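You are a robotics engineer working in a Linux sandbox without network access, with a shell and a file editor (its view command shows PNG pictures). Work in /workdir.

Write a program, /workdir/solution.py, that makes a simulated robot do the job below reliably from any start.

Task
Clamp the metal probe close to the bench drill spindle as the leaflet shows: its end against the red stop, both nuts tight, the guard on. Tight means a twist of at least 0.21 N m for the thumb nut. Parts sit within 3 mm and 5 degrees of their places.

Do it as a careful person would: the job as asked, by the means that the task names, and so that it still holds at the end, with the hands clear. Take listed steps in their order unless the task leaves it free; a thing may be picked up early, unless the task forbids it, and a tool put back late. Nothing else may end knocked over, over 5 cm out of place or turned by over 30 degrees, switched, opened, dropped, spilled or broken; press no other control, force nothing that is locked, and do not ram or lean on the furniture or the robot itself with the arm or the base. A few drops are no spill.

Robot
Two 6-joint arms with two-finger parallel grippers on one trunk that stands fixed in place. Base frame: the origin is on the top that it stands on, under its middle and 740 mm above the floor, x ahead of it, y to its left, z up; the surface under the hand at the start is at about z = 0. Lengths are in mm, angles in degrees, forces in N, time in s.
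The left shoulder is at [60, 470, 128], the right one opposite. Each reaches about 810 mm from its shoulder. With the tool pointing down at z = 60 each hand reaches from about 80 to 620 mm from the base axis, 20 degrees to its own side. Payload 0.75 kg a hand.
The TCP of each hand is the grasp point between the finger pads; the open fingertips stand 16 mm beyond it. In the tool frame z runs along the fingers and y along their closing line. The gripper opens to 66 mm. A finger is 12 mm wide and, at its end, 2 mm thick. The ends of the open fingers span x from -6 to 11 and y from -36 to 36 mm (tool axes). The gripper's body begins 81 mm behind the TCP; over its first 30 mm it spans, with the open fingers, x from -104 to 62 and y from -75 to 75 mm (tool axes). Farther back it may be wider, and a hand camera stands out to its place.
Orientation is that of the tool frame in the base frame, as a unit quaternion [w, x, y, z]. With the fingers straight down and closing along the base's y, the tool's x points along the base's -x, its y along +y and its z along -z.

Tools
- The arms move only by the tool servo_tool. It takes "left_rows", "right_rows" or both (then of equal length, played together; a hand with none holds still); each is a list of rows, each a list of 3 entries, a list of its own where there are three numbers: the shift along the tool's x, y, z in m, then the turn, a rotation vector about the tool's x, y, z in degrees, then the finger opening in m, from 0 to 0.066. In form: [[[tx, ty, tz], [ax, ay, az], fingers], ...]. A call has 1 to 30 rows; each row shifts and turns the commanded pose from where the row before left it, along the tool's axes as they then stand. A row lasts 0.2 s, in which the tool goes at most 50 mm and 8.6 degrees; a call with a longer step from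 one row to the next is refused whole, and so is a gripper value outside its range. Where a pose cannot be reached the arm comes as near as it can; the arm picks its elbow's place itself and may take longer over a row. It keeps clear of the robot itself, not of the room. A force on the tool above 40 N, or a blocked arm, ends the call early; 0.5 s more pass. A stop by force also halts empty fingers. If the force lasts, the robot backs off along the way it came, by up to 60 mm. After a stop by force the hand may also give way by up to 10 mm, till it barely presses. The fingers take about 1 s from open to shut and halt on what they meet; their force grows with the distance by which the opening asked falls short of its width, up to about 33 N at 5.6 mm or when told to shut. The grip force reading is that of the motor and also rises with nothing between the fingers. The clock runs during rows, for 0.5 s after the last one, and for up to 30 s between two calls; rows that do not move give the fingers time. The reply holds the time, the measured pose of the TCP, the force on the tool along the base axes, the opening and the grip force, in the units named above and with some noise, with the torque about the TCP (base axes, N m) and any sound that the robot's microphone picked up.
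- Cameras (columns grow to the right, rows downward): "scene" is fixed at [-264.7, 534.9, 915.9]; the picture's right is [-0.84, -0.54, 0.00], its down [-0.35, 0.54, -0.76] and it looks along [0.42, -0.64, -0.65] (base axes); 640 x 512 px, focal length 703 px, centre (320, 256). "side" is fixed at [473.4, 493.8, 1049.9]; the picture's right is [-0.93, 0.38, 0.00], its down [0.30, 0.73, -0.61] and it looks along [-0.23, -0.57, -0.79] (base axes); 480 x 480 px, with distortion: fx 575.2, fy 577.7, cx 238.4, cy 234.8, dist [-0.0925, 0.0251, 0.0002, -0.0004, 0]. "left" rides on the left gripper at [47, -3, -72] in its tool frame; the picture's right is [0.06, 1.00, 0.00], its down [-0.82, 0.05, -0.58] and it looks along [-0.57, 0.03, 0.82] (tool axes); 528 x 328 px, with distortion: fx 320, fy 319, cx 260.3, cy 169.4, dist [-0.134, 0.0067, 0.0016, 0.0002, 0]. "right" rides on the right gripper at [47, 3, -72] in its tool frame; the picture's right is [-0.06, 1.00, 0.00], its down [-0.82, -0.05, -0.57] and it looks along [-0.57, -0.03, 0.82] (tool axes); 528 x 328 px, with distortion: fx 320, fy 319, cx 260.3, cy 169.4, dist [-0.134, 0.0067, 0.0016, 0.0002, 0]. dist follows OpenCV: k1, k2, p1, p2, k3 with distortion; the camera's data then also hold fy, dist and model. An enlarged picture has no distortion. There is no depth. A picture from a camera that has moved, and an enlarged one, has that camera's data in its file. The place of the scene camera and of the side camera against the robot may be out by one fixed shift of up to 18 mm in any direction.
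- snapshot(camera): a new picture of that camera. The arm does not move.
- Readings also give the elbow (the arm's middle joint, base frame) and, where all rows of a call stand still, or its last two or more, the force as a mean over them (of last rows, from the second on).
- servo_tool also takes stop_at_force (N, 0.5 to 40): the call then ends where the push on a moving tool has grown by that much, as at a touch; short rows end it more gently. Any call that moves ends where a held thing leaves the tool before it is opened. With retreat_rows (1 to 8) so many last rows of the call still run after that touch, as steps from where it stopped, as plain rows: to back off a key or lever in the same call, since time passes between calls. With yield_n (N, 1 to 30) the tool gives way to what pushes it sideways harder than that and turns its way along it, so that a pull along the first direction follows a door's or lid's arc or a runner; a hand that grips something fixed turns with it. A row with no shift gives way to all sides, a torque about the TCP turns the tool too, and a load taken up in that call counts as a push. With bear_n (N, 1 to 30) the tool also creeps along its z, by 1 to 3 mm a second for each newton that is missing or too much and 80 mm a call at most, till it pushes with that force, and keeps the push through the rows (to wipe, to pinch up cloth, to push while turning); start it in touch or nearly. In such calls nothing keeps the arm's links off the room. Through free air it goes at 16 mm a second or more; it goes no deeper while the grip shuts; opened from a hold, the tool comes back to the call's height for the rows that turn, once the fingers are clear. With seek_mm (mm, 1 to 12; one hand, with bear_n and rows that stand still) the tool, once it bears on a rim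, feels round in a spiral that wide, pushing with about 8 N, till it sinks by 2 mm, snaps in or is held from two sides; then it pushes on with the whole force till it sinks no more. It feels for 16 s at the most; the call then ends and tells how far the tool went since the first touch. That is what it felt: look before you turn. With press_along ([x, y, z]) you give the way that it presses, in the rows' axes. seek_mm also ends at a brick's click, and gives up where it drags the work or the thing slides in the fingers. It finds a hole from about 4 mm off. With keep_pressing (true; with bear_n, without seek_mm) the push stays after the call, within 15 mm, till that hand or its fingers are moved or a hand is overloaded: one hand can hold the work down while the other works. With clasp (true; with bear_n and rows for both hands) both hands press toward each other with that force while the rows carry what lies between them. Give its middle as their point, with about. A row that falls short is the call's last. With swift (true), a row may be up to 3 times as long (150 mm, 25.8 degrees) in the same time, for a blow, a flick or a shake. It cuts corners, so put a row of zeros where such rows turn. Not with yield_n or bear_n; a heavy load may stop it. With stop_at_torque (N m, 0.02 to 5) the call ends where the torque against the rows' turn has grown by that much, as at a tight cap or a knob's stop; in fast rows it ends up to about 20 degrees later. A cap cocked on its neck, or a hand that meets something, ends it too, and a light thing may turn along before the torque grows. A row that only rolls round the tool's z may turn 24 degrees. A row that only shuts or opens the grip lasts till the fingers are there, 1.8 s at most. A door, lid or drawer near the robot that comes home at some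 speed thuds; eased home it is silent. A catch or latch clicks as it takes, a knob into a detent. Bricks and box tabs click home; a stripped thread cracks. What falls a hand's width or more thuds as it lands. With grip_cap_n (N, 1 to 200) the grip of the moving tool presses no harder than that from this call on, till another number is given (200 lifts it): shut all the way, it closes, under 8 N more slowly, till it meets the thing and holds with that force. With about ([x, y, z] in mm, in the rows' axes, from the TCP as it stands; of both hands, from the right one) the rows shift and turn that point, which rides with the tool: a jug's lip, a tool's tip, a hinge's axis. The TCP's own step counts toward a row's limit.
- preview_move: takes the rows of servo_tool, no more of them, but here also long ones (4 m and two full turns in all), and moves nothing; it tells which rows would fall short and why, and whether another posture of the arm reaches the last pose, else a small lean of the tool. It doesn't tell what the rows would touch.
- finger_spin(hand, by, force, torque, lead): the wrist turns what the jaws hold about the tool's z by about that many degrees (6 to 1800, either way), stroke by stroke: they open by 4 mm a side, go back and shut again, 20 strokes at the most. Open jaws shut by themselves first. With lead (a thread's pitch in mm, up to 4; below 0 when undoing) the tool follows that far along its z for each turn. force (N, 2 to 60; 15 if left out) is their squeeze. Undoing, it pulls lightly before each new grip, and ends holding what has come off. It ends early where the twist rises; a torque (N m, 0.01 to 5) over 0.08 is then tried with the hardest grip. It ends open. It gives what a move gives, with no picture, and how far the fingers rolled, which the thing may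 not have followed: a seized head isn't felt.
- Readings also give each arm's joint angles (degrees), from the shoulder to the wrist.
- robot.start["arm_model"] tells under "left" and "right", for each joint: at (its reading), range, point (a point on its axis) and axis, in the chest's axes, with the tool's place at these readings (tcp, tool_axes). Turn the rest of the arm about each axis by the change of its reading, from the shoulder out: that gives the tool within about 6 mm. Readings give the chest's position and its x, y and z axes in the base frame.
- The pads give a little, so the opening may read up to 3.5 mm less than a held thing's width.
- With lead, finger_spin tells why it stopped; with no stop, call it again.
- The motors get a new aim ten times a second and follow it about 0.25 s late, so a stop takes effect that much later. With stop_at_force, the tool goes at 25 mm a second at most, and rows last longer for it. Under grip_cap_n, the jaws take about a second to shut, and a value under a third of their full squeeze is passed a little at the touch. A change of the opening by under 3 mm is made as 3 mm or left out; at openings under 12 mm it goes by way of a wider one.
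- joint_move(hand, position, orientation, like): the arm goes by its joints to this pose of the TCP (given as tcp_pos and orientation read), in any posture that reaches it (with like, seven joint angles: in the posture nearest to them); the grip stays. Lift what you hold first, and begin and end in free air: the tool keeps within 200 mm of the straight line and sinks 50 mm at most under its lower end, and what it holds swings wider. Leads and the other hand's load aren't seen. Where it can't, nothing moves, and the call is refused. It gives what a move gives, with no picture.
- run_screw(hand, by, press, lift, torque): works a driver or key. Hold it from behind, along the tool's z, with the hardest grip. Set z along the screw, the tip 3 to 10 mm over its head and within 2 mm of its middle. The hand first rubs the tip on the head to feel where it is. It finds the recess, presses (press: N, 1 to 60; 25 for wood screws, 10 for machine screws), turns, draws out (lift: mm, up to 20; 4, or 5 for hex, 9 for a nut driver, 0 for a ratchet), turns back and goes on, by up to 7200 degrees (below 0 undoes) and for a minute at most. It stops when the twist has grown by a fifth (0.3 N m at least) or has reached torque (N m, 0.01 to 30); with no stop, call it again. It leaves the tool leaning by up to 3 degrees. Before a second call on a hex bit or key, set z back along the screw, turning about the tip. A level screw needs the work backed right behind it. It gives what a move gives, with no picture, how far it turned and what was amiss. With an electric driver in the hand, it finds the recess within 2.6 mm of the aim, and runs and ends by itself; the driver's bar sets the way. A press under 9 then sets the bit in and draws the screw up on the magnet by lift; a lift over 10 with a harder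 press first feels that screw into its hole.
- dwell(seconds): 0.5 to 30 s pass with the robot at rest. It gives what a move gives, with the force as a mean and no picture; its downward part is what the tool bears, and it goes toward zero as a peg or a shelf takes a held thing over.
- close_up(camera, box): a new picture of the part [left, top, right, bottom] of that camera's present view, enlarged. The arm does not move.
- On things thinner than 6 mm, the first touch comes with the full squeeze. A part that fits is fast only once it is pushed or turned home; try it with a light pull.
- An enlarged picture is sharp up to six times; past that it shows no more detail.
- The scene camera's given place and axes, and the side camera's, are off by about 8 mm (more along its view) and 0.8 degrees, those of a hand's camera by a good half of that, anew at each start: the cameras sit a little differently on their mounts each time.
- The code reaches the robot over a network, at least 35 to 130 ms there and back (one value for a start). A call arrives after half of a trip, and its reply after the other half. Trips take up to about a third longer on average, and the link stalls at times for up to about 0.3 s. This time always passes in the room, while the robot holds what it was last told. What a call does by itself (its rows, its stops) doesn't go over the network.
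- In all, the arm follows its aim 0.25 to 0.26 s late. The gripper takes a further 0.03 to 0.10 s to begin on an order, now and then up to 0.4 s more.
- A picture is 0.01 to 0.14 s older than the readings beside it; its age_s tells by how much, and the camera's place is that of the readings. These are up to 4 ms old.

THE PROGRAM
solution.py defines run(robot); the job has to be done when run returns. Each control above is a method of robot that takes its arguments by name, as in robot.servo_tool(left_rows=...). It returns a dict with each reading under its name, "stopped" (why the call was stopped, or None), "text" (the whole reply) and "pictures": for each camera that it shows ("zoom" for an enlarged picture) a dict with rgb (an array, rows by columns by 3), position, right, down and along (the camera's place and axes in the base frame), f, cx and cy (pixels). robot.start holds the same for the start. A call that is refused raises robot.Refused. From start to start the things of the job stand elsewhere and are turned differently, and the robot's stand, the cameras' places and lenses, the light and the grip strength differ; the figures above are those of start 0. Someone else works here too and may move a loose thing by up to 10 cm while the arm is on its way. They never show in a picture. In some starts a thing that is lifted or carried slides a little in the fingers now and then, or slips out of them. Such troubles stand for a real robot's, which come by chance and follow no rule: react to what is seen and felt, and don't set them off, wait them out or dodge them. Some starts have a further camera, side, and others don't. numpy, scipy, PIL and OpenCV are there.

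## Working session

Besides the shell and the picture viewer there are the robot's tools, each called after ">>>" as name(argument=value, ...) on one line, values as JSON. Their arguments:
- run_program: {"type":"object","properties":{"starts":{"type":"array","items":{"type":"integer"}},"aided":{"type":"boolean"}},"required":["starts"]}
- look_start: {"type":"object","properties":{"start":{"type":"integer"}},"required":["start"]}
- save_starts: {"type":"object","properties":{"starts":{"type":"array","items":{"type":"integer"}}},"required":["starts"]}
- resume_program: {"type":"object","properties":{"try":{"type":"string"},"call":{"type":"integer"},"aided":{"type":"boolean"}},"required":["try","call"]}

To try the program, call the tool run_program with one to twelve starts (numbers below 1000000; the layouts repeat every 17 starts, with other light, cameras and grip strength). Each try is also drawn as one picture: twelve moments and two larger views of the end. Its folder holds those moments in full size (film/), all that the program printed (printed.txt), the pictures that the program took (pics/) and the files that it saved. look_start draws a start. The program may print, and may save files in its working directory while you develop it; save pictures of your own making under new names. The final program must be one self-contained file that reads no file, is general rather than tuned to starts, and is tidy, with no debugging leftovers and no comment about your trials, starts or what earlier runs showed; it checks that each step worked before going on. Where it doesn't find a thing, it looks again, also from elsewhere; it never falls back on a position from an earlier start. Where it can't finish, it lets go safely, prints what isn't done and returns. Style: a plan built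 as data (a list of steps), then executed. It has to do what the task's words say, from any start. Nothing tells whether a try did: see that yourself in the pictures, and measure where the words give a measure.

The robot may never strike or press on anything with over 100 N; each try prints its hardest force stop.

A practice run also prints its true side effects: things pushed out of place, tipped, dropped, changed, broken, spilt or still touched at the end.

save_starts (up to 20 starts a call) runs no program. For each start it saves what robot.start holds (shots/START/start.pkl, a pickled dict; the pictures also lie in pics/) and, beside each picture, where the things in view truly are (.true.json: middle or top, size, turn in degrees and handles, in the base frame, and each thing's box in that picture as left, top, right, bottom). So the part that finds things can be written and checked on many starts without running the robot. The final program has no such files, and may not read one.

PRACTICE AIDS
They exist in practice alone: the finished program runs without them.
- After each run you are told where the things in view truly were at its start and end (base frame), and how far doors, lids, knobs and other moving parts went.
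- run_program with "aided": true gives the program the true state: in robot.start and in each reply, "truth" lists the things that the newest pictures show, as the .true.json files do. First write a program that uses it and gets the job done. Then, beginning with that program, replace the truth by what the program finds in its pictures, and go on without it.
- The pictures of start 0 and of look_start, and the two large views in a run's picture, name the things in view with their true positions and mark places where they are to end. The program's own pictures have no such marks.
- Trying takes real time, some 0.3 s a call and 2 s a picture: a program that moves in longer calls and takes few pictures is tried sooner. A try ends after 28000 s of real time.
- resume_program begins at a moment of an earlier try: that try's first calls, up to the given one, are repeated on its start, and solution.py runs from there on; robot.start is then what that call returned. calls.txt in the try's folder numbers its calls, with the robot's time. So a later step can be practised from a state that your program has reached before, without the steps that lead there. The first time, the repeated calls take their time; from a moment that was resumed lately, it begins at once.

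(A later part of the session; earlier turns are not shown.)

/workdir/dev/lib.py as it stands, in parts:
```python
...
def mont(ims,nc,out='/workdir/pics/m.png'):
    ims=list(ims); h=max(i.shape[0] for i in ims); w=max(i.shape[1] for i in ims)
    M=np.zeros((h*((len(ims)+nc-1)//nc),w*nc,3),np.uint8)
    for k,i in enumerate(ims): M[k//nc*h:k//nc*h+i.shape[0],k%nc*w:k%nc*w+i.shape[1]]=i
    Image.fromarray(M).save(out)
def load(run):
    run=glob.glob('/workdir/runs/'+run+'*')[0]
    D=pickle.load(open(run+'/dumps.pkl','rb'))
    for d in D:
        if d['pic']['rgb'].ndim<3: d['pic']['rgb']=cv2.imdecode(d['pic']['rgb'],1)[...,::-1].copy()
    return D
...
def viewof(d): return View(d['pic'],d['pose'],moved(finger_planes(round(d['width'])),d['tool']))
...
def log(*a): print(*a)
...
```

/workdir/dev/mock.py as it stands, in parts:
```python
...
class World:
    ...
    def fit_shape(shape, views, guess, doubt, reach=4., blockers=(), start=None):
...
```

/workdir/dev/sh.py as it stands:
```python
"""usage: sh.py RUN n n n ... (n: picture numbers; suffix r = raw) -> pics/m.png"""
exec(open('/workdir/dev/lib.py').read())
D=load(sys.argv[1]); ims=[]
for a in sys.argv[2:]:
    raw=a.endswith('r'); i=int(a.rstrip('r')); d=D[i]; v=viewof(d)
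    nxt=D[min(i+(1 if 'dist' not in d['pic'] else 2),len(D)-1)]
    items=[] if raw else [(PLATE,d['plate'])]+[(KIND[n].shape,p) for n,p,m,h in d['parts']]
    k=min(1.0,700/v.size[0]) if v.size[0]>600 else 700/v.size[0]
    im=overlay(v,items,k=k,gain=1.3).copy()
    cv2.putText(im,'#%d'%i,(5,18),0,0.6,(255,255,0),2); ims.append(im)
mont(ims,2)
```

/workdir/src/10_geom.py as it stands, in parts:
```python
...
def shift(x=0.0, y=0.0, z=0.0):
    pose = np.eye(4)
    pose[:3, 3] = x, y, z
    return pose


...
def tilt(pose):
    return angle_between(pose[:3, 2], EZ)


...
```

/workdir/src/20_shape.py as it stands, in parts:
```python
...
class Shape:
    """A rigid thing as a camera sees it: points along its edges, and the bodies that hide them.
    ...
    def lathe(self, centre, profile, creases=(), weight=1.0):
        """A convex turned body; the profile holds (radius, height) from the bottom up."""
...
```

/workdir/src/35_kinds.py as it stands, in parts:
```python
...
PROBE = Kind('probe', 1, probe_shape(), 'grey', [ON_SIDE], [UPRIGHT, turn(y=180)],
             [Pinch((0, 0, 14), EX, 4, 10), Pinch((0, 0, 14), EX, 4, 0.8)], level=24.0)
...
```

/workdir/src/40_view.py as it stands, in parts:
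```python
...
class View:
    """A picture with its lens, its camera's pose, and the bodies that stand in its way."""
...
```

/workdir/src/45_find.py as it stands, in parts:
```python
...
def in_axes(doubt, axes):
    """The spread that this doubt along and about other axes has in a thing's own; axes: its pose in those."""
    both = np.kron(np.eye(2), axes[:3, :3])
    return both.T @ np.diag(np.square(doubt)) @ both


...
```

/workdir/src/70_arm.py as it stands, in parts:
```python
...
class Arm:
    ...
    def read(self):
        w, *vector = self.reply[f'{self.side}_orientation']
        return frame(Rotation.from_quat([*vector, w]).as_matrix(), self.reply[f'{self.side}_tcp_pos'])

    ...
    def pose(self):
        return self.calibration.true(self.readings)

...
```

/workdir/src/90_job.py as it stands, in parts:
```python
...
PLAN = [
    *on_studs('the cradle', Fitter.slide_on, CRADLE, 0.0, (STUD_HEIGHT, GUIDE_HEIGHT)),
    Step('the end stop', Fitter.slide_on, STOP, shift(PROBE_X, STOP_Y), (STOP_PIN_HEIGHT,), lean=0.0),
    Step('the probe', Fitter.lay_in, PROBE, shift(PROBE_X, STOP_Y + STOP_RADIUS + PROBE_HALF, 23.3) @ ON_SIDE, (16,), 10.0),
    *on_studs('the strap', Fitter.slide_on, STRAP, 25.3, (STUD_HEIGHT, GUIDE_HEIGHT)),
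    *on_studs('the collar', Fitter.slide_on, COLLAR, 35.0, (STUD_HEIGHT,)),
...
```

```bash
cd /workdir; cat > /tmp/a.py <<'E'
exec(open('/workdir/dev/lib.py').read())
def warmth(v):
    r,_,b=np.log(v.rgb+4).transpose(2,0,1)
    g=np.clip(130*(1.3-(r-b)),0,255)
    return View({**v.picture,'rgb':np.dstack([g]*3)},v.pose,v.blockers)
ims=[]
for run,pairs in (('013_start13',(51,53,57)),('013_start3',(56,58)),('013_start12',None)):
    D=load(run)
    if pairs is None: pairs=[i for i,d in enumerate(D) if d['tag'].startswith('direct [ 176')][:1]
    for i in pairs:
        vs=[viewof(D[i]),viewof(D[i+1])]; p=[p for n,p,m,h in D[i]['parts'] if n=='probe'][0]
        for name,ws in (('rgb',vs),('warm',[warmth(v) for v in vs])):
            out=[]
            for level in range(2,46,6):
                g=shift(z=level-p[2,3])@p
                f=fit_shape(PROBE.shape,ws,g,in_axes([5,5,5,4,4,4],g),3.0); out.append((round(f.score*f.support),round(f.score,2),round(float(f.pose[2,3]),1),round(90-tilt(f.pose),1)))
            print(run,i,name,[tuple(map(float,o)) for o in sorted(out)[::-1][:4]])
        ims.append(warmth(vs[0]).rgb.astype(np.uint8)[::-1,::-1])
mont(ims,3)
E
python3 /tmp/a.py
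```

```text
013_start13 51 rgb [(51.0, 0.53, 16.5, 0.1), (49.0, 0.52, 29.2, -1.3), (49.0, 0.52, 29.1, -1.2), (38.0, 0.46, 11.7, 0.2)]
013_start13 51 warm [(61.0, 0.57, 25.6, 1.8), (60.0, 0.57, 25.7, 1.7), (54.0, 0.54, 28.5, -1.1), (44.0, 0.48, 16.1, 1.0)]
013_start13 53 rgb [(44.0, 0.5, 27.3, 0.2), (37.0, 0.46, 11.4, -0.2), (37.0, 0.45, 11.3, -0.1), (34.0, 0.43, 16.7, 3.9)]
013_start13 53 warm [(71.0, 0.64, 26.5, 1.0), (70.0, 0.63, 26.3, 1.2), (55.0, 0.54, 16.2, 0.3), (54.0, 0.54, 16.1, 0.4)]
013_start13 57 rgb [(49.0, 0.51, 15.8, 0.2), (46.0, 0.5, 26.6, 0.5), (46.0, 0.5, 26.5, 0.5), (38.0, 0.46, 11.1, 0.0)]
013_start13 57 warm [(70.0, 0.62, 26.1, 0.6), (69.0, 0.62, 26.4, 0.4), (69.0, 0.62, 25.9, 0.8), (60.0, 0.56, 26.7, 0.1)]
013_start3 56 rgb [(62.0, 0.58, 20.0, 0.4), (62.0, 0.58, 19.9, 0.5), (41.0, 0.48, 9.0, -0.5), (38.0, 0.46, 33.6, -0.9)]
013_start3 56 warm [(58.0, 0.57, 25.7, -0.2), (58.0, 0.57, 25.5, 0.2), (57.0, 0.57, 25.9, -0.6), (55.0, 0.55, 27.5, -2.1)]
013_start3 58 rgb [(57.0, 0.58, 20.2, 0.4), (57.0, 0.57, 20.3, 0.3), (46.0, 0.51, 14.8, 0.0), (46.0, 0.51, 14.7, 0.1)]
013_start3 58 warm [(56.0, 0.57, 25.5, 0.1), (55.0, 0.57, 25.6, -0.2), (55.0, 0.55, 16.4, 0.1), (54.0, 0.57, 25.7, -0.4)]
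013_start12 46 rgb [(59.0, 0.56, 26.6, -0.6), (59.0, 0.56, 26.5, -0.5), (59.0, 0.56, 26.4, -0.4), (55.0, 0.57, 14.4, 0.8)]
013_start12 46 warm [(86.0, 0.68, 26.1, 0.3), (86.0, 0.68, 25.9, 0.5), (86.0, 0.68, 25.7, 0.7), (76.0, 0.66, 25.4, 0.8)]
```

View /workdir/pics/m.png

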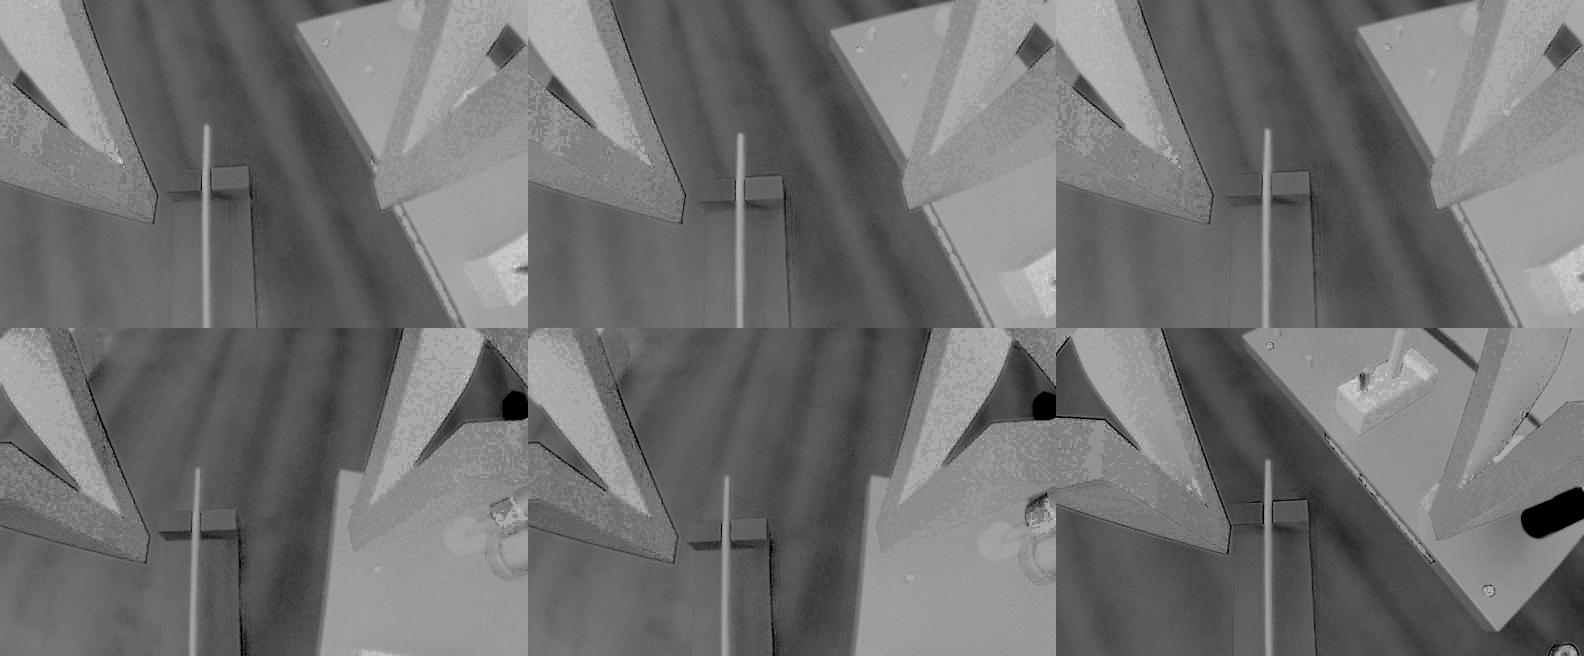

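```bash
cd /workdir; cat > /tmp/a.py <<'E'
exec(open('/workdir/dev/lib.py').read())
def warmth(v):
    r,_,b=np.log(v.rgb+4).transpose(2,0,1)
    g=np.clip(130*(1.3-(r-b)),0,255)
    return View({**v.picture,'rgb':np.dstack([g]*3)},v.pose,v.blockers)
for run,i in (('013_start13',51),('013_start3',56),('013_start12',46)):
    D=load(run)
    vs=[viewof(D[i]),viewof(D[i+1])]; p=[p for n,p,m,h in D[i]['parts'] if n=='probe'][0]
    for r in (1.2,1.4,1.6,1.8,2.0):
        sh=Shape(2.5).lathe((0, 0), [(r, -90), (r, 90)], (0, 1), 1.0); ws=[warmth(v) for v in vs]
        out=[]
        for level in range(2,46,4):
            g=shift(z=level-p[2,3])@p
            f=fit_shape(sh,ws,g,in_axes([5,5,5,4,4,4],g),3.0); out.append((round(f.score*f.support),round(f.score,2),round(float(f.pose[2,3]),1),round(90-tilt(f.pose),1)))
        out=sorted(out)[::-1]; print(run,r,tuple(map(float,out[0])),[tuple(map(float,o)) for o in out if abs(o[2]-out[0][2])>3][:1])
# held / placed
for run,ids in (('013_start13',(63,67,71)),('013_start3',(62,64,68))):
    D=load(run)
    for i in ids:
        vs=[viewof(D[i]),viewof(D[i+1])]; p=[p for n,p,m,h in D[i+2]['parts'] if n=='probe'][0] if i not in (71,68) else D[i]['plate']@PLAN[3].goal
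        print(run,i,[(r,round(float(fit_shape(Shape(2.5).lathe((0, 0), [(r, -90), (r, 90)], (0, 1), 1.0),vs,p,[1,.05,3,.05,.3,.05],2.0).score),2)) for r in (1.2,1.4,1.6,1.8,2.0)])
E
python3 /tmp/a.py; python3 dev/sh.py 013_start3 62 63r 66 67r 68 69
```

```text
013_start13 1.2 (40.0, 0.47, 27.1, -0.1) [(30.0, 0.4, 20.6, 5.1)]
013_start13 1.4 (63.0, 0.58, 27.3, 0.2) [(50.0, 0.53, 18.8, 0.7)]
013_start13 1.6 (85.0, 0.68, 27.3, 0.5) [(59.0, 0.56, 18.3, 0.2)]
013_start13 1.8 (82.0, 0.67, 26.6, 1.0) [(55.0, 0.53, 17.6, 0.2)]
013_start13 2.0 (61.0, 0.57, 25.8, 1.6) [(46.0, 0.48, 28.9, -1.1)]
013_start3 1.2 (44.0, 0.49, 29.6, -1.8) [(44.0, 0.49, 25.3, 0.6)]
013_start3 1.4 (63.0, 0.59, 25.7, 0.4) [(45.0, 0.5, 36.3, -1.1)]
013_start3 1.6 (78.0, 0.66, 27.0, -0.6) [(55.0, 0.55, 16.3, 0.0)]
013_start3 1.8 (76.0, 0.65, 26.9, -0.9) [(50.0, 0.53, 15.5, 0.1)]
013_start3 2.0 (58.0, 0.57, 25.8, -0.4) [(39.0, 0.47, 14.2, 0.6)]
013_start12 1.2 (40.0, 0.48, 35.0, 1.1) [(40.0, 0.47, 9.1, -1.3)]
013_start12 1.4 (54.0, 0.55, 35.0, 0.6) [(53.0, 0.53, 26.7, 0.5)]
013_start12 1.6 (97.0, 0.72, 26.4, 0.3) [(60.0, 0.56, 35.7, 0.4)]
013_start12 1.8 (114.0, 0.79, 26.3, 0.2) [(54.0, 0.53, 36.1, 0.5)]
013_start12 2.0 (86.0, 0.68, 26.2, 0.2) [(40.0, 0.46, 4.4, -1.2)]
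013_start13 63 [(1.2, 0.44), (1.4, 0.42), (1.6, 0.43), (1.8, 0.34), (2.0, 0.38)]
013_start13 67 [(1.2, 0.36), (1.4, 0.42), (1.6, 0.4), (1.8, 0.38), (2.0, 0.34)]
013_start13 71 [(1.2, 0.56), (1.4, 0.58), (1.6, 0.74), (1.8, 0.74), (2.0, 0.58)]
013_start3 62 [(1.2, 0.72), (1.4, 0.75), (1.6, 0.59), (1.8, 0.51), (2.0, 0.52)]
013_start3 64 [(1.2, 0.72), (1.4, 0.74), (1.6, 0.58), (1.8, 0.48), (2.0, 0.62)]
013_start3 68 [(1.2, 0.66), (1.4, 0.56), (1.6, 0.71), (1.8, 0.75), (2.0, 0.65)]
```

View /workdir/pics/m.png

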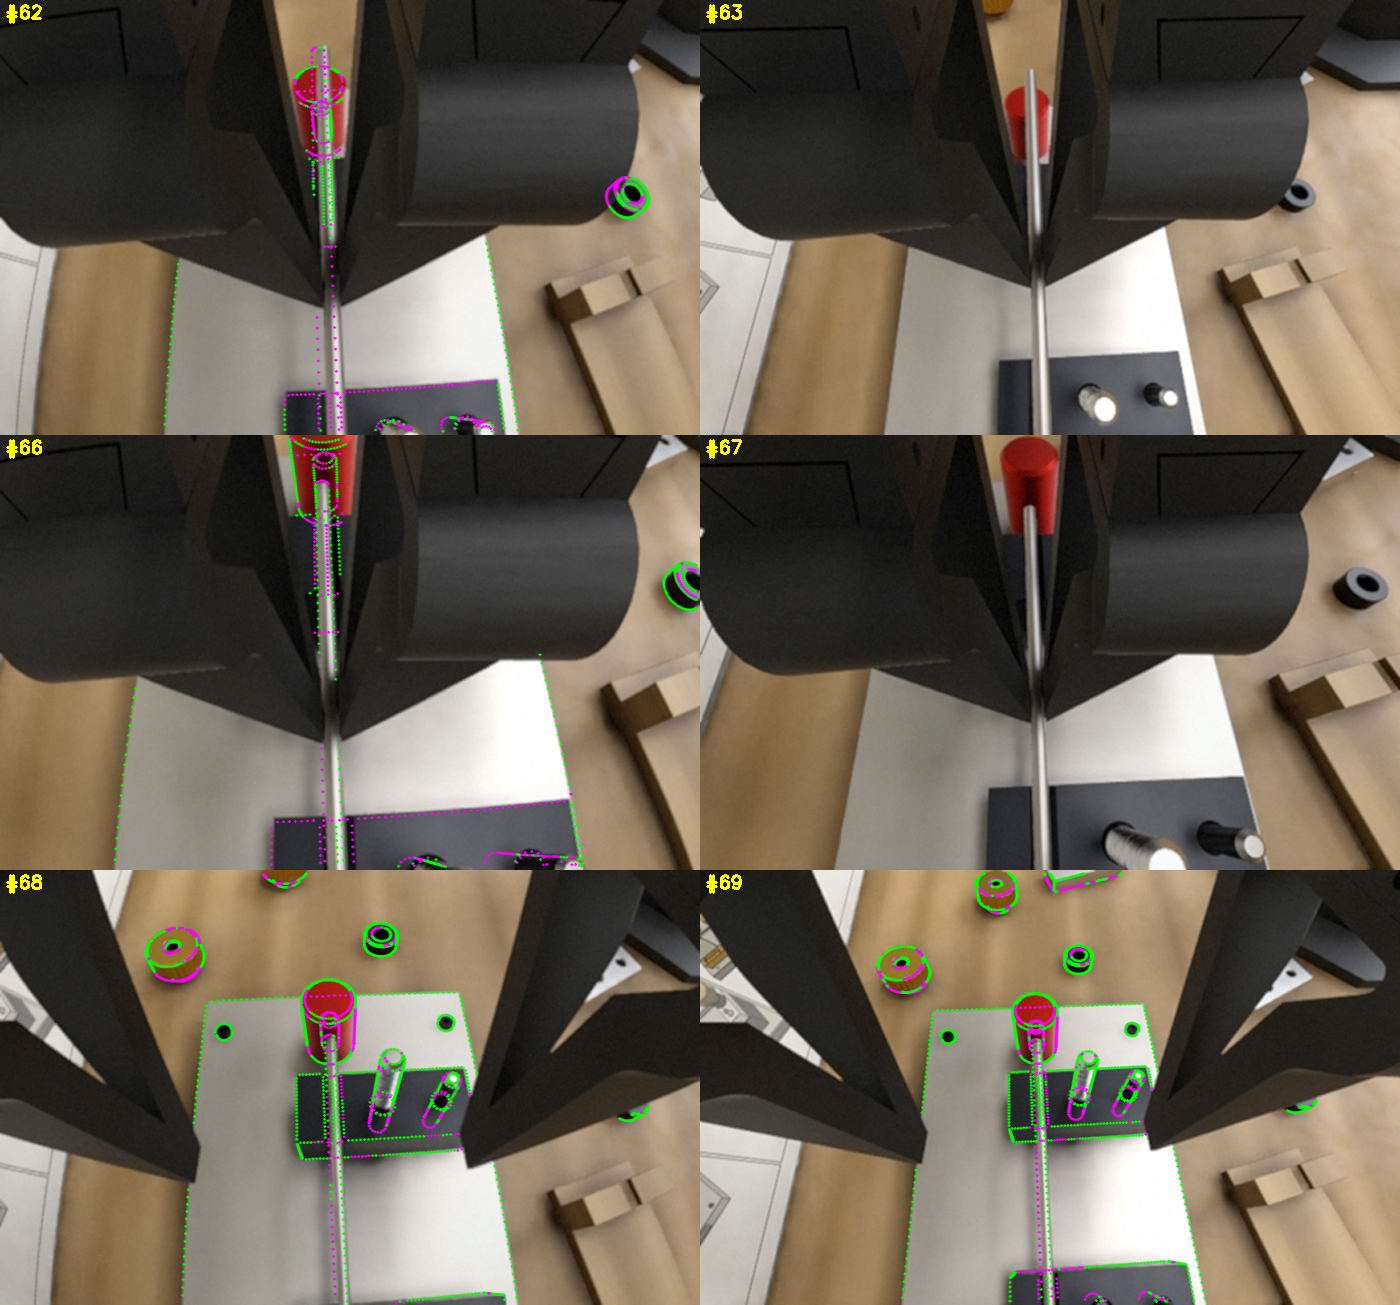

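```bash
cd /workdir; f() { sed -n "/$2/,/$3/p" runs/013_start$1/printed.txt | grep -v "plate \[\|^left\|^right" | cut -c1-200 | sed 's/^ *//; s/  */ /g'; }; f 12 "===== the probe" "state 11" | grep -v settle; f 3 "===== the guard" "state 11"| grep -v settle; for s in 1 9 2 3 13 8 12 14; do echo "-- $s"; grep -h "===== the\|down \|wiggled\|result" runs/013_start$s/printed.txt | sed 's/^ *#[0-9 #]*//; s/  */ /g' | awk '/=====/{printf "\n%s %s:", $3,$4; next} /down/{printf " d%s>%s",$2,$3; next} /wiggled/{printf " W%s>%s",$2,$3; next} {printf " %s",$0}'; echo; done | cut -c1-170
```

```text
===== the probe
direct [ 176.77 -275.39 25.83] 10 0.0
#46 #47 ranged [ 177.07 -275.3 26.57] -0.546674513633306 0.56
#48 #49 measure [ 176.98 -275.63 25.99 31.68 108.89 108.88] 0.52 0.3
at grasp [ 0.07 0.7 0.08 -0.22 0.01 -0.05] [ 182.88 -264.94 16.08]
gripped 2.8 19.9 [ 0.22 0.67 0.53 -0.27 0.11 -0.05]
#50 #51 held [ 0.71 0.02 -0.1 -0. 0.22 0. ] 0.63 width 2.8
#52 #53 held [ 0.03 -0.02 0.06 0. -0.05 -0.01] 0.67 width 2.8
down [ 0.49 -0.05 -0.5 0.14 0.08 -0.02] [-1.6, -0.8, 10.9]
#54 #55 held [-0.06 -0.01 0.04 0. -0.14 -0.01] 0.65 width 2.8
slid [-0.95 -0.25 -0.55 0.07 0.15 -0.19] [8.1, 7.9, 1.2]
#56 #57 result [-0.28 -0.01 -0.83 0.01 -0.03 0. ] 0.61

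===== state 11 call 139 clock 211.2 real 432 cpu 25
===== the guard
direct [422.23 -0.82 29.02] 40 0.0
#70 #71 measure [422.7 -0.98 -0.22 -0.5 0.38 166.9 ] 0.63 0.4
#72 #73 measure [422.76 -1.08 -0.36 -1.09 0.4 167.01] 0.59 0.2
at grasp [ 1.82 -0.05 -1.29 0.27 -0.16 -0.08] [424.48 -1.3 7.26]
gripped 61.2 32.3 [ 2.16 -0.86 -0.62 0.34 0.2 -0.16]
#74 #75 held [-0.6 -0.92 -2.92 -0.29 -0.25 0.42] 0.63 width 61.2
#76 #77 held [-0.02 -0. -0.02 -0.01 -0.08 -0.02] 0.61 width 61.2
down 1.0 0.8 [ 0.8 0.5 -0.42 -0.08 -0.07 0.1 ] [-0.7, 1.1, 5.0]
down -4 -0.5 [-0.03 0.39 0.62 -0.04 0.02 -0.01] [-4.4, -2.5, 10.5]
#78 #79 result [-1.31 0.18 -1.44 0.57 2.65 -0.37] 0.53

===== state 11 call 192 clock 330.6 real 651 cpu 45
-- 1

cradle by: d51.0>51.5 d33.0>34.5 d-4>-1.1 result [ 1.08 -0.23 -1.49 0.08 -0.81 -0.19] 0.75
strap by: d25.700000000000003>25.2 d7.699999999999999>7.8 d-4>-0.4 result [-0.17 -0.49 0.99 0.37 1.45 -0.17] 0.84
collar by: d16.0>17.5 d-4>-0.5 result [ 0.16 0.13 -0.24 0.53 0.77 0. ] 0.67
thumb nut:
-- 9

cradle by: d51.0>51.0 d33.0>32.5 d-4>-1.8 result [ 1.19 -0.21 -2.39 -0.19 -1.5 -0.43] 0.66
strap by: d25.700000000000003>25.8 d7.699999999999999>7.4 d-4>0.1 result [-1.27 0.22 1.23 -0.14 2.14 0.46] 0.78
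collar by: d16.0>17.2 d-4>-0.4 result [-0.31 0.75 -0.72 0.77 0.52 0. ] 0.61
thumb nut:
-- 2

cradle by: d51.0>50.2 d33.0>31.8 d-4>-0.5 result [ 0.32 0.33 -0.5 -0. -1.17 0.05] 0.8
strap by: d25.700000000000003>26.4 d7.699999999999999>8.5 d-4>0.3 result [0.26 0.36 0.58 0.19 0.16 0.38] 0.81
collar by: d16.0>15.7 d-4>0.9 result [ 0.33 -0.14 0.19 0.03 -1.3 -0. ] 0.62
thumb nut:
-- 3

cradle by: d51.0>52.1 d33.0>33.9 d-4>-0.8 result [ 0.79 -0.32 -1.3 0.15 -0.92 -0.51] 0.71
cradle by: d51.0>51.3 d33.0>33.7 d-4>-0.7 result [-0.01 -0.09 -1.21 0.22 -0.64 0.53] 0.76
end stop: d11.0>12.5 d-4>-0.6 result [-0.01 -0.22 -1.06 -0.14 -0.34 0. ] 0.67
probe : d[-0.77>0.75 result [-0.07 -0.01 -0.64 0. -0.04 0. ] 0.65
guard : d1.0>0.8 d-4>-0.5 result [-1.31 0.18 -1.44 0.57 2.65 -0.37] 0.53
-- 13

cradle by: d51.0>51.4 d33.0>33.1 d-4>-0.6 result [ 0.74 0.5 -1.18 0.24 -0.65 -0.26] 0.73
cradle by: d51.0>52.2 d33.0>33.9 d-4>-0.8 result [-0.02 -0.4 -1.09 0.46 0.33 -0.55] 0.77
end stop:
probe : d[-1.04>1.33 result [ 0.02 -0.01 1.9 0.01 0.08 0. ] 0.6
strap by: d25.700000000000003>34.2 W1.2>24.5 d7.699999999999999>7.4 d-4>0.5 result [ 0.16 -0.85 1.48 -1.17 0.18 -0.6 ] 0.77
-- 8

cradle by: d51.0>52.1 d33.0>34.2 d-4>-0.2 result [ 1.03 -0.29 -1.31 -0.29 -0.83 0.16] 0.73
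strap by: d25.700000000000003>26.3 d7.699999999999999>8.6 d-4>1.4 result [ 0.28 -0.48 0.85 -1.16 1.2 0.17] 0.72
collar by: d16.0>15.9 d-4>-0.2 result [-0.12 -0.64 -0.41 -0.73 0.96 0. ] 0.64
thumb nut:
-- 12

end stop: d11.0>11.8 d-4>-0.5 result [-0.25 -0.04 -1.07 0. -0.03 0. ] 0.71
guard :
cradle by: d51.0>51.7 d33.0>34.1 d-4>-0.6 result [ 0.58 -0.72 -1.02 -0.19 -0.88 -0.18] 0.77
cradle by: d51.0>52.6 d33.0>35.3 d-4>-0.6 result [-0.04 0.11 -0.77 -0.37 -0.8 0.05] 0.74
probe : d[>0.49 result [-0.28 -0.01 -0.83 0.01 -0.03 0. ] 0.61
-- 14

cradle by: d51.0>51.8 d33.0>33.4 d-4>-0.8 result [ 0.75 -0.14 -0.98 0.25 -0.54 -0.58] 0.72
strap by: d25.700000000000003>25.8 d7.699999999999999>8.1 d-4>-0.5 result [-0.24 -0.14 0.73 -0.08 2.61 0.07] 0.85
collar by: d16.0>16.9 d-4>-0.1 result [-0.37 -0.5 -0.1 -0.74 0.75 0. ] 0.68
thumb nut:
```

```bash
cd /workdir && wc -l src/*.py dev/*.py | tail -60 && cat src/10_geom.py src/20_shape.py src/30_models.py src/35_kinds.py
```

```text
    89 src/10_geom.py
   132 src/20_shape.py
   130 src/30_models.py
    44 src/35_kinds.py
   151 src/40_view.py
   134 src/45_find.py
   131 src/50_kin.py
   136 src/60_room.py
   193 src/70_arm.py
   192 src/80_bench.py
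   127 src/85_choose.py
   341 src/90_job.py
    52 dev/base.py
    59 dev/c1.py
    16 dev/c2.py
    32 dev/cal.py
    37 dev/d1.py
    17 dev/d2.py
    17 dev/dry.py
    13 dev/e1.py
    31 dev/e2.py
    20 dev/e3.py
    22 dev/e4.py
    36 dev/e5.py
    27 dev/g1.py
    70 dev/hooks.py
    39 dev/k1.py
    25 dev/k2.py
    47 dev/k3.py
    10 dev/k4.py
    25 dev/lf.py
    45 dev/lib.py
    18 dev/m1.py
   140 dev/mock.py
     9 dev/mont.py
    34 dev/mover.py
    38 dev/p1.py
     7 dev/resume.py
    11 dev/sh.py
     8 dev/show.py
    10 dev/t1.py
    43 dev/t2.py
    12 dev/t3.py
     8 dev/t4.py
    23 dev/t5.py
    33 dev/t6.py
    53 dev/t7.py
    49 dev/t8.py
    27 dev/t9.py
     7 dev/v1.py
    11 dev/v2.py
    12 dev/v3.py
     6 dev/v4.py
     8 dev/v5.py
    15 dev/v6.py
    50 dev/x13.py
  3072 total
import functools
import itertools
from typing import Callable, NamedTuple

import cv2
import numpy as np
from scipy import ndimage
from scipy.sparse.csgraph import dijkstra
from scipy.spatial import ConvexHull, cKDTree
from scipy.spatial.transform import Rotation

# --------------------------------------------------------------------------- geometry
# Lengths are in mm, angles in degrees, poses are 4 x 4 matrices.

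EX, EY, EZ = np.eye(3)


def unit(v):
    v = np.asarray(v, float)
    return v / np.maximum(np.linalg.norm(v, axis=-1, keepdims=True), 1e-12)


def shift(x=0.0, y=0.0, z=0.0):
    pose = np.eye(4)
    pose[:3, 3] = x, y, z
    return pose


def turn(x=0.0, y=0.0, z=0.0):
    """The pose that turns by this rotation vector."""
    pose = np.eye(4)
    pose[:3, :3] = cv2.Rodrigues(np.radians([float(x), float(y), float(z)]))[0]
    return pose


def twist(v):
    """The pose of six numbers: a shift and a rotation vector."""
    return shift(*v[:3]) @ turn(*v[3:])


def untwist(pose):
    return np.r_[pose[:3, 3], Rotation.from_matrix(pose[:3, :3]).as_rotvec(degrees=True)]


def inv(pose):
    out = np.eye(4)
    out[:3, :3] = pose[:3, :3].T
    out[:3, 3] = -pose[:3, :3].T @ pose[:3, 3]
    return out


def carry(pose, points):
    return np.asarray(points, float) @ pose[:3, :3].T + pose[:3, 3]


def frame(axes, origin):
    """The pose with these axes (columns), made exactly square."""
    u, _, vt = np.linalg.svd(np.asarray(axes, float))
    pose = shift(*origin)
    pose[:3, :3] = u @ vt
    return pose


def heading(pose):
    return float(np.degrees(np.arctan2(pose[1, 0] - pose[0, 1], pose[0, 0] + pose[1, 1])))


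def angle_between(a, b):
    return float(np.degrees(np.arccos(np.clip(unit(a) @ unit(b), -1, 1))))


def tilt(pose):
    return angle_between(pose[:3, 2], EZ)


def wrap(angle, period=360.0):
    return (angle + period / 2) % period - period / 2


def align(a, b):
    """The smallest turn that takes the direction a to the direction b."""
    return turn(*unit(np.cross(a, b)) * angle_between(a, b))


def between(a, b, share):
    """The pose so far along the straight way from a to b."""
    return a @ twist(untwist(inv(a) @ b) * share)


# --------------------------------------------------------------------------- shapes


def hull(points):
    """A convex body as the planes that bound it."""
    return np.unique(np.round(ConvexHull(np.asarray(points, float)).equations, 5), axis=0)


def corners(low, high):
    return np.array(list(itertools.product(*zip(low, high))), float)


def ring(count):
    a = (np.arange(count) + 0.5) * 2 * np.pi / count
    return np.c_[np.cos(a), np.sin(a), np.zeros(count)]


def cloud(points, step=7.0):
    """Points all over the convex body that has these corners."""
    points = np.asarray(points, float)
    faces = points[ConvexHull(points).simplices]
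    count = int(np.ptp(faces, axis=1).max() / step * 1.5) + 1
    shares = np.array([(i, j, count - i - j) for i in range(count + 1) for j in range(count + 1 - i)]) / count
    dense = np.vstack([points, np.einsum('sk,fkd->fsd', shares, faces).reshape(-1, 3)])
    return dense[np.unique(np.floor(dense / step), axis=0, return_index=True)[1]]


def moved(bodies, pose):
    back = inv(pose)
    return [planes @ back for planes in bodies]


def hidden(points, eye, bodies, margin=-0.7):
    """Which points lie behind one of the bodies, grown by margin, as seen from the eye."""
    out = np.zeros(len(points), bool)
    for planes in bodies:
        start = planes[:, :3] @ eye + planes[:, 3] - margin
        slope = (points - eye) @ planes[:, :3].T
        slope[np.abs(slope) < 1e-9] = 1e-9
        cut = -start / slope
        enter = np.where(slope < 0, cut, 0.0).max(axis=1)
        leave = np.where(slope > 0, cut, 1.0).min(axis=1)
        out |= np.maximum(enter, 0.0) < np.minimum(leave, 1.0)
    return out


class Shape:
    """A rigid thing as a camera sees it: points along its edges, and the bodies that hide them.

    An edge counts where it is the thing's outline; a crease also where both its faces show.
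    """

    def __init__(self, step=1.5):
        self.step = step
        self.edges = np.zeros((0, 14))
        self.barrels = []
        self.bodies = []
        self.points = np.zeros((0, 3))

    def _add(self, points, along, face_a, face_b, crease, weight):
        n = len(points)
        columns = [np.broadcast_to(unit(v), (n, 3)) for v in (along, face_a, face_b)]
        rows = np.c_[(points, *columns, np.full(n, float(crease)), np.full(n, weight))]
        self.edges = np.vstack([self.edges, rows])

    def body(self, points):
        self.bodies.append(hull(points))
        self.points = np.vstack([self.points, points])
        return self

    def line(self, a, b, face_a, face_b, crease=True, weight=1.0, step=None):
        a, b = np.array(a, float), np.array(b, float)
        n = max(2, int(np.linalg.norm(b - a) / (step or self.step)))
        share = (np.arange(n)[:, None] + 1) / (n + 1)
        self._add(a + share * (b - a), b - a, face_a, face_b, crease, weight)
        return self

    def hole(self, centre, radius, chamfer=0.6, up=1.0):
        """The two rims of a chamfered hole in a level face."""
        out = ring(max(16, int(6.3 * radius / self.step)))
        face, slope, along = up * EZ, up * EZ - out, np.cross(EZ, out)
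        self._add(np.array(centre) + (radius + chamfer) * out, along, face, face, True, 1.0)
        self._add(np.array(centre) + radius * out - chamfer * face, along, slope, -out, True, 1.0)
        return self

    def box(self, low, high, crease=True, weight=1.0, step=None):
        ends = np.array([low, high], float)
        for k in range(3):
            i, j = (k + 1) % 3, (k + 2) % 3
            for side_i, side_j in itertools.product((0, 1), (0, 1)):
                a = np.zeros(3)
                a[i], a[j], a[k] = ends[side_i, i], ends[side_j, j], ends[0, k]
                b = a + np.eye(3)[k] * (ends[1, k] - ends[0, k])
                self.line(a, b, np.eye(3)[i] * (2 * side_i - 1), np.eye(3)[j] * (2 * side_j - 1),
                          crease, weight, step)
        return self.body(corners(low, high))

    def lathe(self, centre, profile, creases=(), weight=1.0):
        """A convex turned body; the profile holds (radius, height) from the bottom up."""
        centre = np.array([*centre, 0.0])
        path = np.array([(0, profile[0][1]), *profile, (0, profile[-1][1])], float)
        normals = unit(np.diff(path, axis=0)[:, ::-1] * [1, -1])
        for k, (radius, z) in enumerate(profile):
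            out = ring(max(16, int(6.3 * radius / self.step)))
            faces = [n[0] * out + n[1] * EZ for n in normals[k:k + 2]]
            self._add(centre + radius * out + z * EZ, np.cross(EZ, out), *faces, k in creases, weight)
        for (r0, z0), (r1, z1) in zip(profile, profile[1:]):
            if r0 == r1 and z1 - z0 > 2 * self.step:
                heights = np.arange(z0 + self.step, z1 - self.step / 2, self.step)
                self.barrels.append((centre, r0, heights, weight))
        return self.body(np.vstack([centre + r * ring(12) + z * EZ for r, z in profile]))

    def outline(self, eye):
        """Points, directions and weights of the edges that face an eye in the shape's frame."""
        sight = unit(eye - self.edges[:, :3])
        a = np.einsum('ij,ij->i', sight, self.edges[:, 6:9])
        b = np.einsum('ij,ij->i', sight, self.edges[:, 9:12])
        keep = ((a > 0) != (b > 0)) | ((np.minimum(a, b) > 0.1) & (self.edges[:, 12] > 0))
        parts = [self.edges[keep][:, [0, 1, 2, 3, 4, 5, 13]]]
        for centre, radius, heights, weight in self.barrels:
            way = (eye - centre) * [1, 1, 0]
            sine = radius / max(np.linalg.norm(way), 1e-9)
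            if sine < 0.7:
                for side in (-1, 1):
                    out = sine * unit(way) + side * np.sqrt(1 - sine ** 2) * np.cross(EZ, unit(way))
                    points = centre + radius * out + heights[:, None] * EZ
                    parts.append(np.c_[points, np.tile([0, 0, 1, weight], (len(heights), 1))])
        rows = np.vstack(parts)
        rows = rows[~hidden(rows[:, :3], eye, self.bodies)]
        return rows[:, :3], rows[:, 3:6], rows[:, 6]


# --------------------------------------------------------------------------- the kit and the hand
# The plate's frame lies in the middle of its top, with y toward the drill and x toward the column.
# A part's frame lies on its underside, in the axis of the hole that finds its pin first.

PLATE_HALF = np.array([65.0, 138.0])
PLATE_HEIGHT = 16.0
STUD_X, STUD_YS, STUD_HEIGHT = -16.0, (18.0, -68.0), 62.0
GUIDE_X, GUIDE_HEIGHT = -39.0, 44.0
PROBE_X, PROBE_HALF, PROBE_RADIUS = 3.0, 90.0, 2.0
STOP_Y, STOP_RADIUS, STOP_PIN_HEIGHT = -109.4, 11.0, 22.0
GUARD_X, GUARD_Y, GUARD_PIN_HEIGHT = -41.0, 96.0, 12.0
SPINDLE, COLUMN = (3.0, 96.0), (47.0, 96.0)
SCREWS = ((54.0, -118.0), (-54.0, -118.0), (-54.0, 111.0))

TALLEST = 270.0  # nothing on the bench reaches higher

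# Upright cylinders as (x, y, radius, foot, top).
DRILL = [(*SPINDLE, 10, 19, 29), (*SPINDLE, 9, 29, 88), (*SPINDLE, 23.5, 88, 215), (*SPINDLE, 28.5, 125, 163),
         (*COLUMN, 16, 0, 12), (*COLUMN, 11.5, 0, 200), (*COLUMN, 24, 125, 163), (25, 96, 24, 125, 163),
         (20, 96, 22, 215, 238), (62, 100, 22, 170, 238)]
PINS = ([(STUD_X, y, 3.8, 0, STUD_HEIGHT) for y in STUD_YS] + [(GUIDE_X, y, 3.0, 0, GUIDE_HEIGHT) for y in STUD_YS]
        + [(PROBE_X, STOP_Y, 4.0, 0, STOP_PIN_HEIGHT)]
        + [(GUARD_X, GUARD_Y + y, 2.5, 0, GUARD_PIN_HEIGHT) for y in (-22, 22)])


def cylinder(x, y, radius, foot, top):
    return np.vstack([[x, y, z] + radius * ring(12) for z in (foot, top)])


def plate_shape():
    shape = Shape(1.2)
    for axis, side in itertools.product((0, 1), (-1, 1)):
        out, along = side * np.eye(3)[axis], np.eye(3)[1 - axis] * PLATE_HALF[1 - axis]
        middle = out * (PLATE_HALF[axis] - 0.2)
        shape.line(middle - along - 0.4 * out, middle + along - 0.4 * out, EZ, EZ + out, False, 1.5, 3.0)
        shape.line(middle - along - 0.4 * EZ, middle + along - 0.4 * EZ, out, EZ + out, True, 1.0, 3.0)
    shape.body(corners((*-PLATE_HALF, -PLATE_HEIGHT), (*PLATE_HALF, 0)))
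    for x, y, radius, _, top in PINS:
        cone = 2.3 if top == STUD_HEIGHT else 1.2
        shape.lathe((x, y), [(radius, 0), (radius, top - cone), (radius - 1.15, top)], (1, 2), 0.25)
    for screw in SCREWS:
        shape.lathe(screw, [(3.85, 0), (3.85, 2.5), (3.35, 3)], weight=2.0)
    shape.lathe(COLUMN, [(15.9, 0), (15.9, 11), (15, 12)], weight=0.5)
    shape.lathe(SPINDLE, [(10, 19.2), (10, 28.3)], weight=0.5)
    for body in DRILL[1:4] + DRILL[5:8]:
        shape.body(cylinder(*body))
    return shape


def cradle_shape():
    shape = Shape(1.5)
    profile = [(-35, 0), (33, 0), (33, 24), (22.5, 24), (19, 20.5), (15.5, 24), (-35, 24)]
    sides = list(zip(profile, profile[1:] + profile[:1]))
    normals = [(b[1] - a[1], 0, a[0] - b[0]) for a, b in sides]
    for k, (a, b) in enumerate(sides):
        for y in (-14, 14):
            shape.line((a[0], y, a[1]), (b[0], y, b[1]), normals[k], y * EY)
        shape.line((a[0], -14, a[1]), (a[0], 14, a[1]), normals[k], normals[k - 1])
    for z, up in ((24, 1), (0, -1)):
        shape.hole((0, 0, z), 4.25, up=up).hole((-23, 0, z), 3.35, up=up)
    for low, high in ((-35, 15.5), (22.5, 33)):
        shape.body(corners((low, -14, 0), (high, 14, 24)))
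    return shape.body(corners((-35, -14, 0), (33, 14, 20.5)))


def strap_shape():
    shape = Shape(1.3).box((-32.6, -10, 0), (27.8, 10, 9.5))
    for z, up in ((9.5, 1), (0, -1)):
        shape.hole((0, 0, z), 4.2, up=up).hole((-23, 0, z), 3.3, up=up)
    return shape


def collar_shape():
    shape = Shape(0.8).lathe((0, 0), [(8.9, 0), (9.5, 0.6), (9.5, 8.4), (8.9, 9)], (0, 1, 2, 3))
    return shape.hole((0, 0, 9), 4.5, 1.0).hole((0, 0, 0), 4.5, 1.0, -1)


def nut_shape():
    shape = Shape(1.0).lathe((0, 0), [(9, 0), (9, 7)], (0,))
    shape.lathe((0, 0), [(14, 7), (14.8, 7.8), (14.8, 18.2), (14, 19)], (0, 3))
    return shape.hole((0, 0, 19), 4.1).hole((0, 0, 0), 4.1, up=-1)


def stop_shape():
    return Shape(1.0).lathe((0, 0), [(11, 0), (11, 34.5), (9.5, 36)], (0, 1, 2)).hole((0, 0, 0), 4.2, up=-1)


def guard_shape():
    shape = Shape(1.3).box((-1.3, -30.5, 21), (1.3, 30.5, 58), crease=False)
    shape.bodies.clear()  # the pane is clear
    shape.box((-8, -31, 0), (8, 31, 13.6)).body(corners((-3.4, -16, 13), (3.4, 16, 19)))
    return shape.hole((0, -22, 13.6), 2.7, 0.3).hole((0, 22, 13.6), 2.7, 0.3)


def probe_shape():
    """The probe lies along its own z."""
    return Shape(2.5).lathe((0, 0), [(PROBE_RADIUS, -PROBE_HALF), (PROBE_RADIUS, PROBE_HALF)], (0, 1), 1.0)


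PLATE = plate_shape()

TIP = np.array([3.3, 0.0, 17.2])  # the middle of the fingertips, in the tool's frame
FULL_OPENING = 66.0
FINGER = np.array([(-1.7, -0.1, 17.2), (8.3, -0.1, 17.2), (-1.7, 2, 17.2), (8.3, 2, 17.2), (-24, 6, -45), (21, 6, -45),
                   (-24, 16, -45), (21, 30, -45), (-24, 6, -72), (21, 6, -72), (-24, 30, -72), (21, 30, -72)])
HAND_BODY = [
    np.array([(x, y, z) for z in (-97, -76) for x, y in ((-22, -75), (-22, 75), (18, -75), (18, 75), (30, -20), (30, 20))]),
    corners((30, -12, -88), (62, 12, -64)),  # the hand camera
    np.array([(x, y, z) for y in (-22, 22) for x, z in ((-60, -82), (-104, -100), (-94, -132), (-20, -125), (-20, -95))]),
    corners((-42, -26, -225), (24, 26, -97))]  # the wrist

FOREARM = {2: [corners((-25, -48, -24), (70, 48, 24)), corners((70, -21, -16), (200, 21, 16))],  # by joint frame
           3: [corners((198, -23, -23), (265, 45, 23)), corners((265, -25, -23), (323, 25, 23))]}


def finger_points(opening):
    return [(FINGER + [0, opening / 2, 0]) * [1, side, 1] for side in (-1, 1)]


def finger_shape(opening):
    shape = Shape(1.0)
    toward_camera = (1, 0, -1)
    for side in (-1, 1):
        for a, b in (((8.3, -0.16, 17.3), (-1.65, -0.16, 17.3)), ((8.3, 1.5, 17.3), (14.15, 14.5, -12)),
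                     ((-1.65, -0.16, 17.3), (-15.95, 3.85, -22))):
            a, b = ((np.array(p) + [0, opening / 2, 0]) * [1, side, 1] for p in (a, b))
            shape.line(a, b, toward_camera, toward_camera)
    return shape


class Pinch(NamedTuple):
    """Where fingers can close on a part, along which way, on what width, and how far their tips go beyond."""
    point: tuple
    closing: np.ndarray
    width: float
    depth: float = 0.0


class Kind:
    """A kind of part: its looks, the ways in which it can lie, and the ways to hold it.

    The first rest is the way it comes, and the first pinch is the best.
    """

    def __init__(self, name, count, shape, colour, rests, symmetries, pinches, painted=None, level=0.0):
        self.name, self.count, self.shape, self.colour, self.level = name, count, shape, colour, level
        self.symmetries, self.pinches = symmetries, pinches
        self.round = len(symmetries) > 2
        self.painted = shape.points if painted is None else painted
        self.rests = [shift(z=-carry(rest, shape.points)[:, 2].min()) @ rest for rest in rests]
        self.middle = (shape.points.min(axis=0) + shape.points.max(axis=0)) / 2
        self.cloud = cloud(shape.points, 4.0)


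UPRIGHT, OVERTURNED, ON_SIDE = np.eye(4), turn(x=180), turn(x=90)
LIKE_A_BRICK = [UPRIGHT, turn(y=90), turn(y=-90), OVERTURNED, ON_SIDE, turn(x=-90)]
ROUND = [turn(z=angle) for angle in range(0, 360, 15)]

CRADLE = Kind('cradle', 2, cradle_shape(), 'black', LIKE_A_BRICK, [UPRIGHT],
              [Pinch((-3, 0, 12), EY, 28, 5), Pinch((-3, 0, 12), EZ, 24, 5)])
STRAP = Kind('strap', 2, strap_shape(), 'grey', LIKE_A_BRICK, [UPRIGHT],
             [Pinch((-3, 0, 5), EY, 20), Pinch((-2.4, 0, 5), EX, 60.4), Pinch((-3, 0, 5), EZ, 9.5, 3)])
COLLAR = Kind('collar', 2, collar_shape(), 'black', [UPRIGHT, ON_SIDE], ROUND, [Pinch((0, 0, 5), EY, 19)])
NUT = Kind('thumb nut', 2, nut_shape(), 'yellow', [UPRIGHT, ON_SIDE, OVERTURNED], ROUND,
           [Pinch((0, 0, 13), EY, 29.6, 4)])
STOP = Kind('end stop', 1, stop_shape(), 'red', [UPRIGHT, ON_SIDE, OVERTURNED], ROUND, [Pinch((0, 0, 20), EY, 22, 5)])
GUARD = Kind('guard', 1, guard_shape(), 'yellow', [UPRIGHT, turn(y=98)], [UPRIGHT, turn(z=180)],
             [Pinch((0, 0, 7), EY, 62, 2), Pinch((0, 0, 40), EX, 2.6, 8)],
             painted=corners((-8, -31, 0), (8, 31, 13.6)))
PROBE = Kind('probe', 1, probe_shape(), 'grey', [ON_SIDE], [UPRIGHT, turn(y=180)],
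             [Pinch((0, 0, 14), EX, 4, 10), Pinch((0, 0, 14), EX, 4, 0.8)], level=24.0)
KINDS = [CRADLE, STRAP, COLLAR, NUT, STOP, GUARD, PROBE]
```

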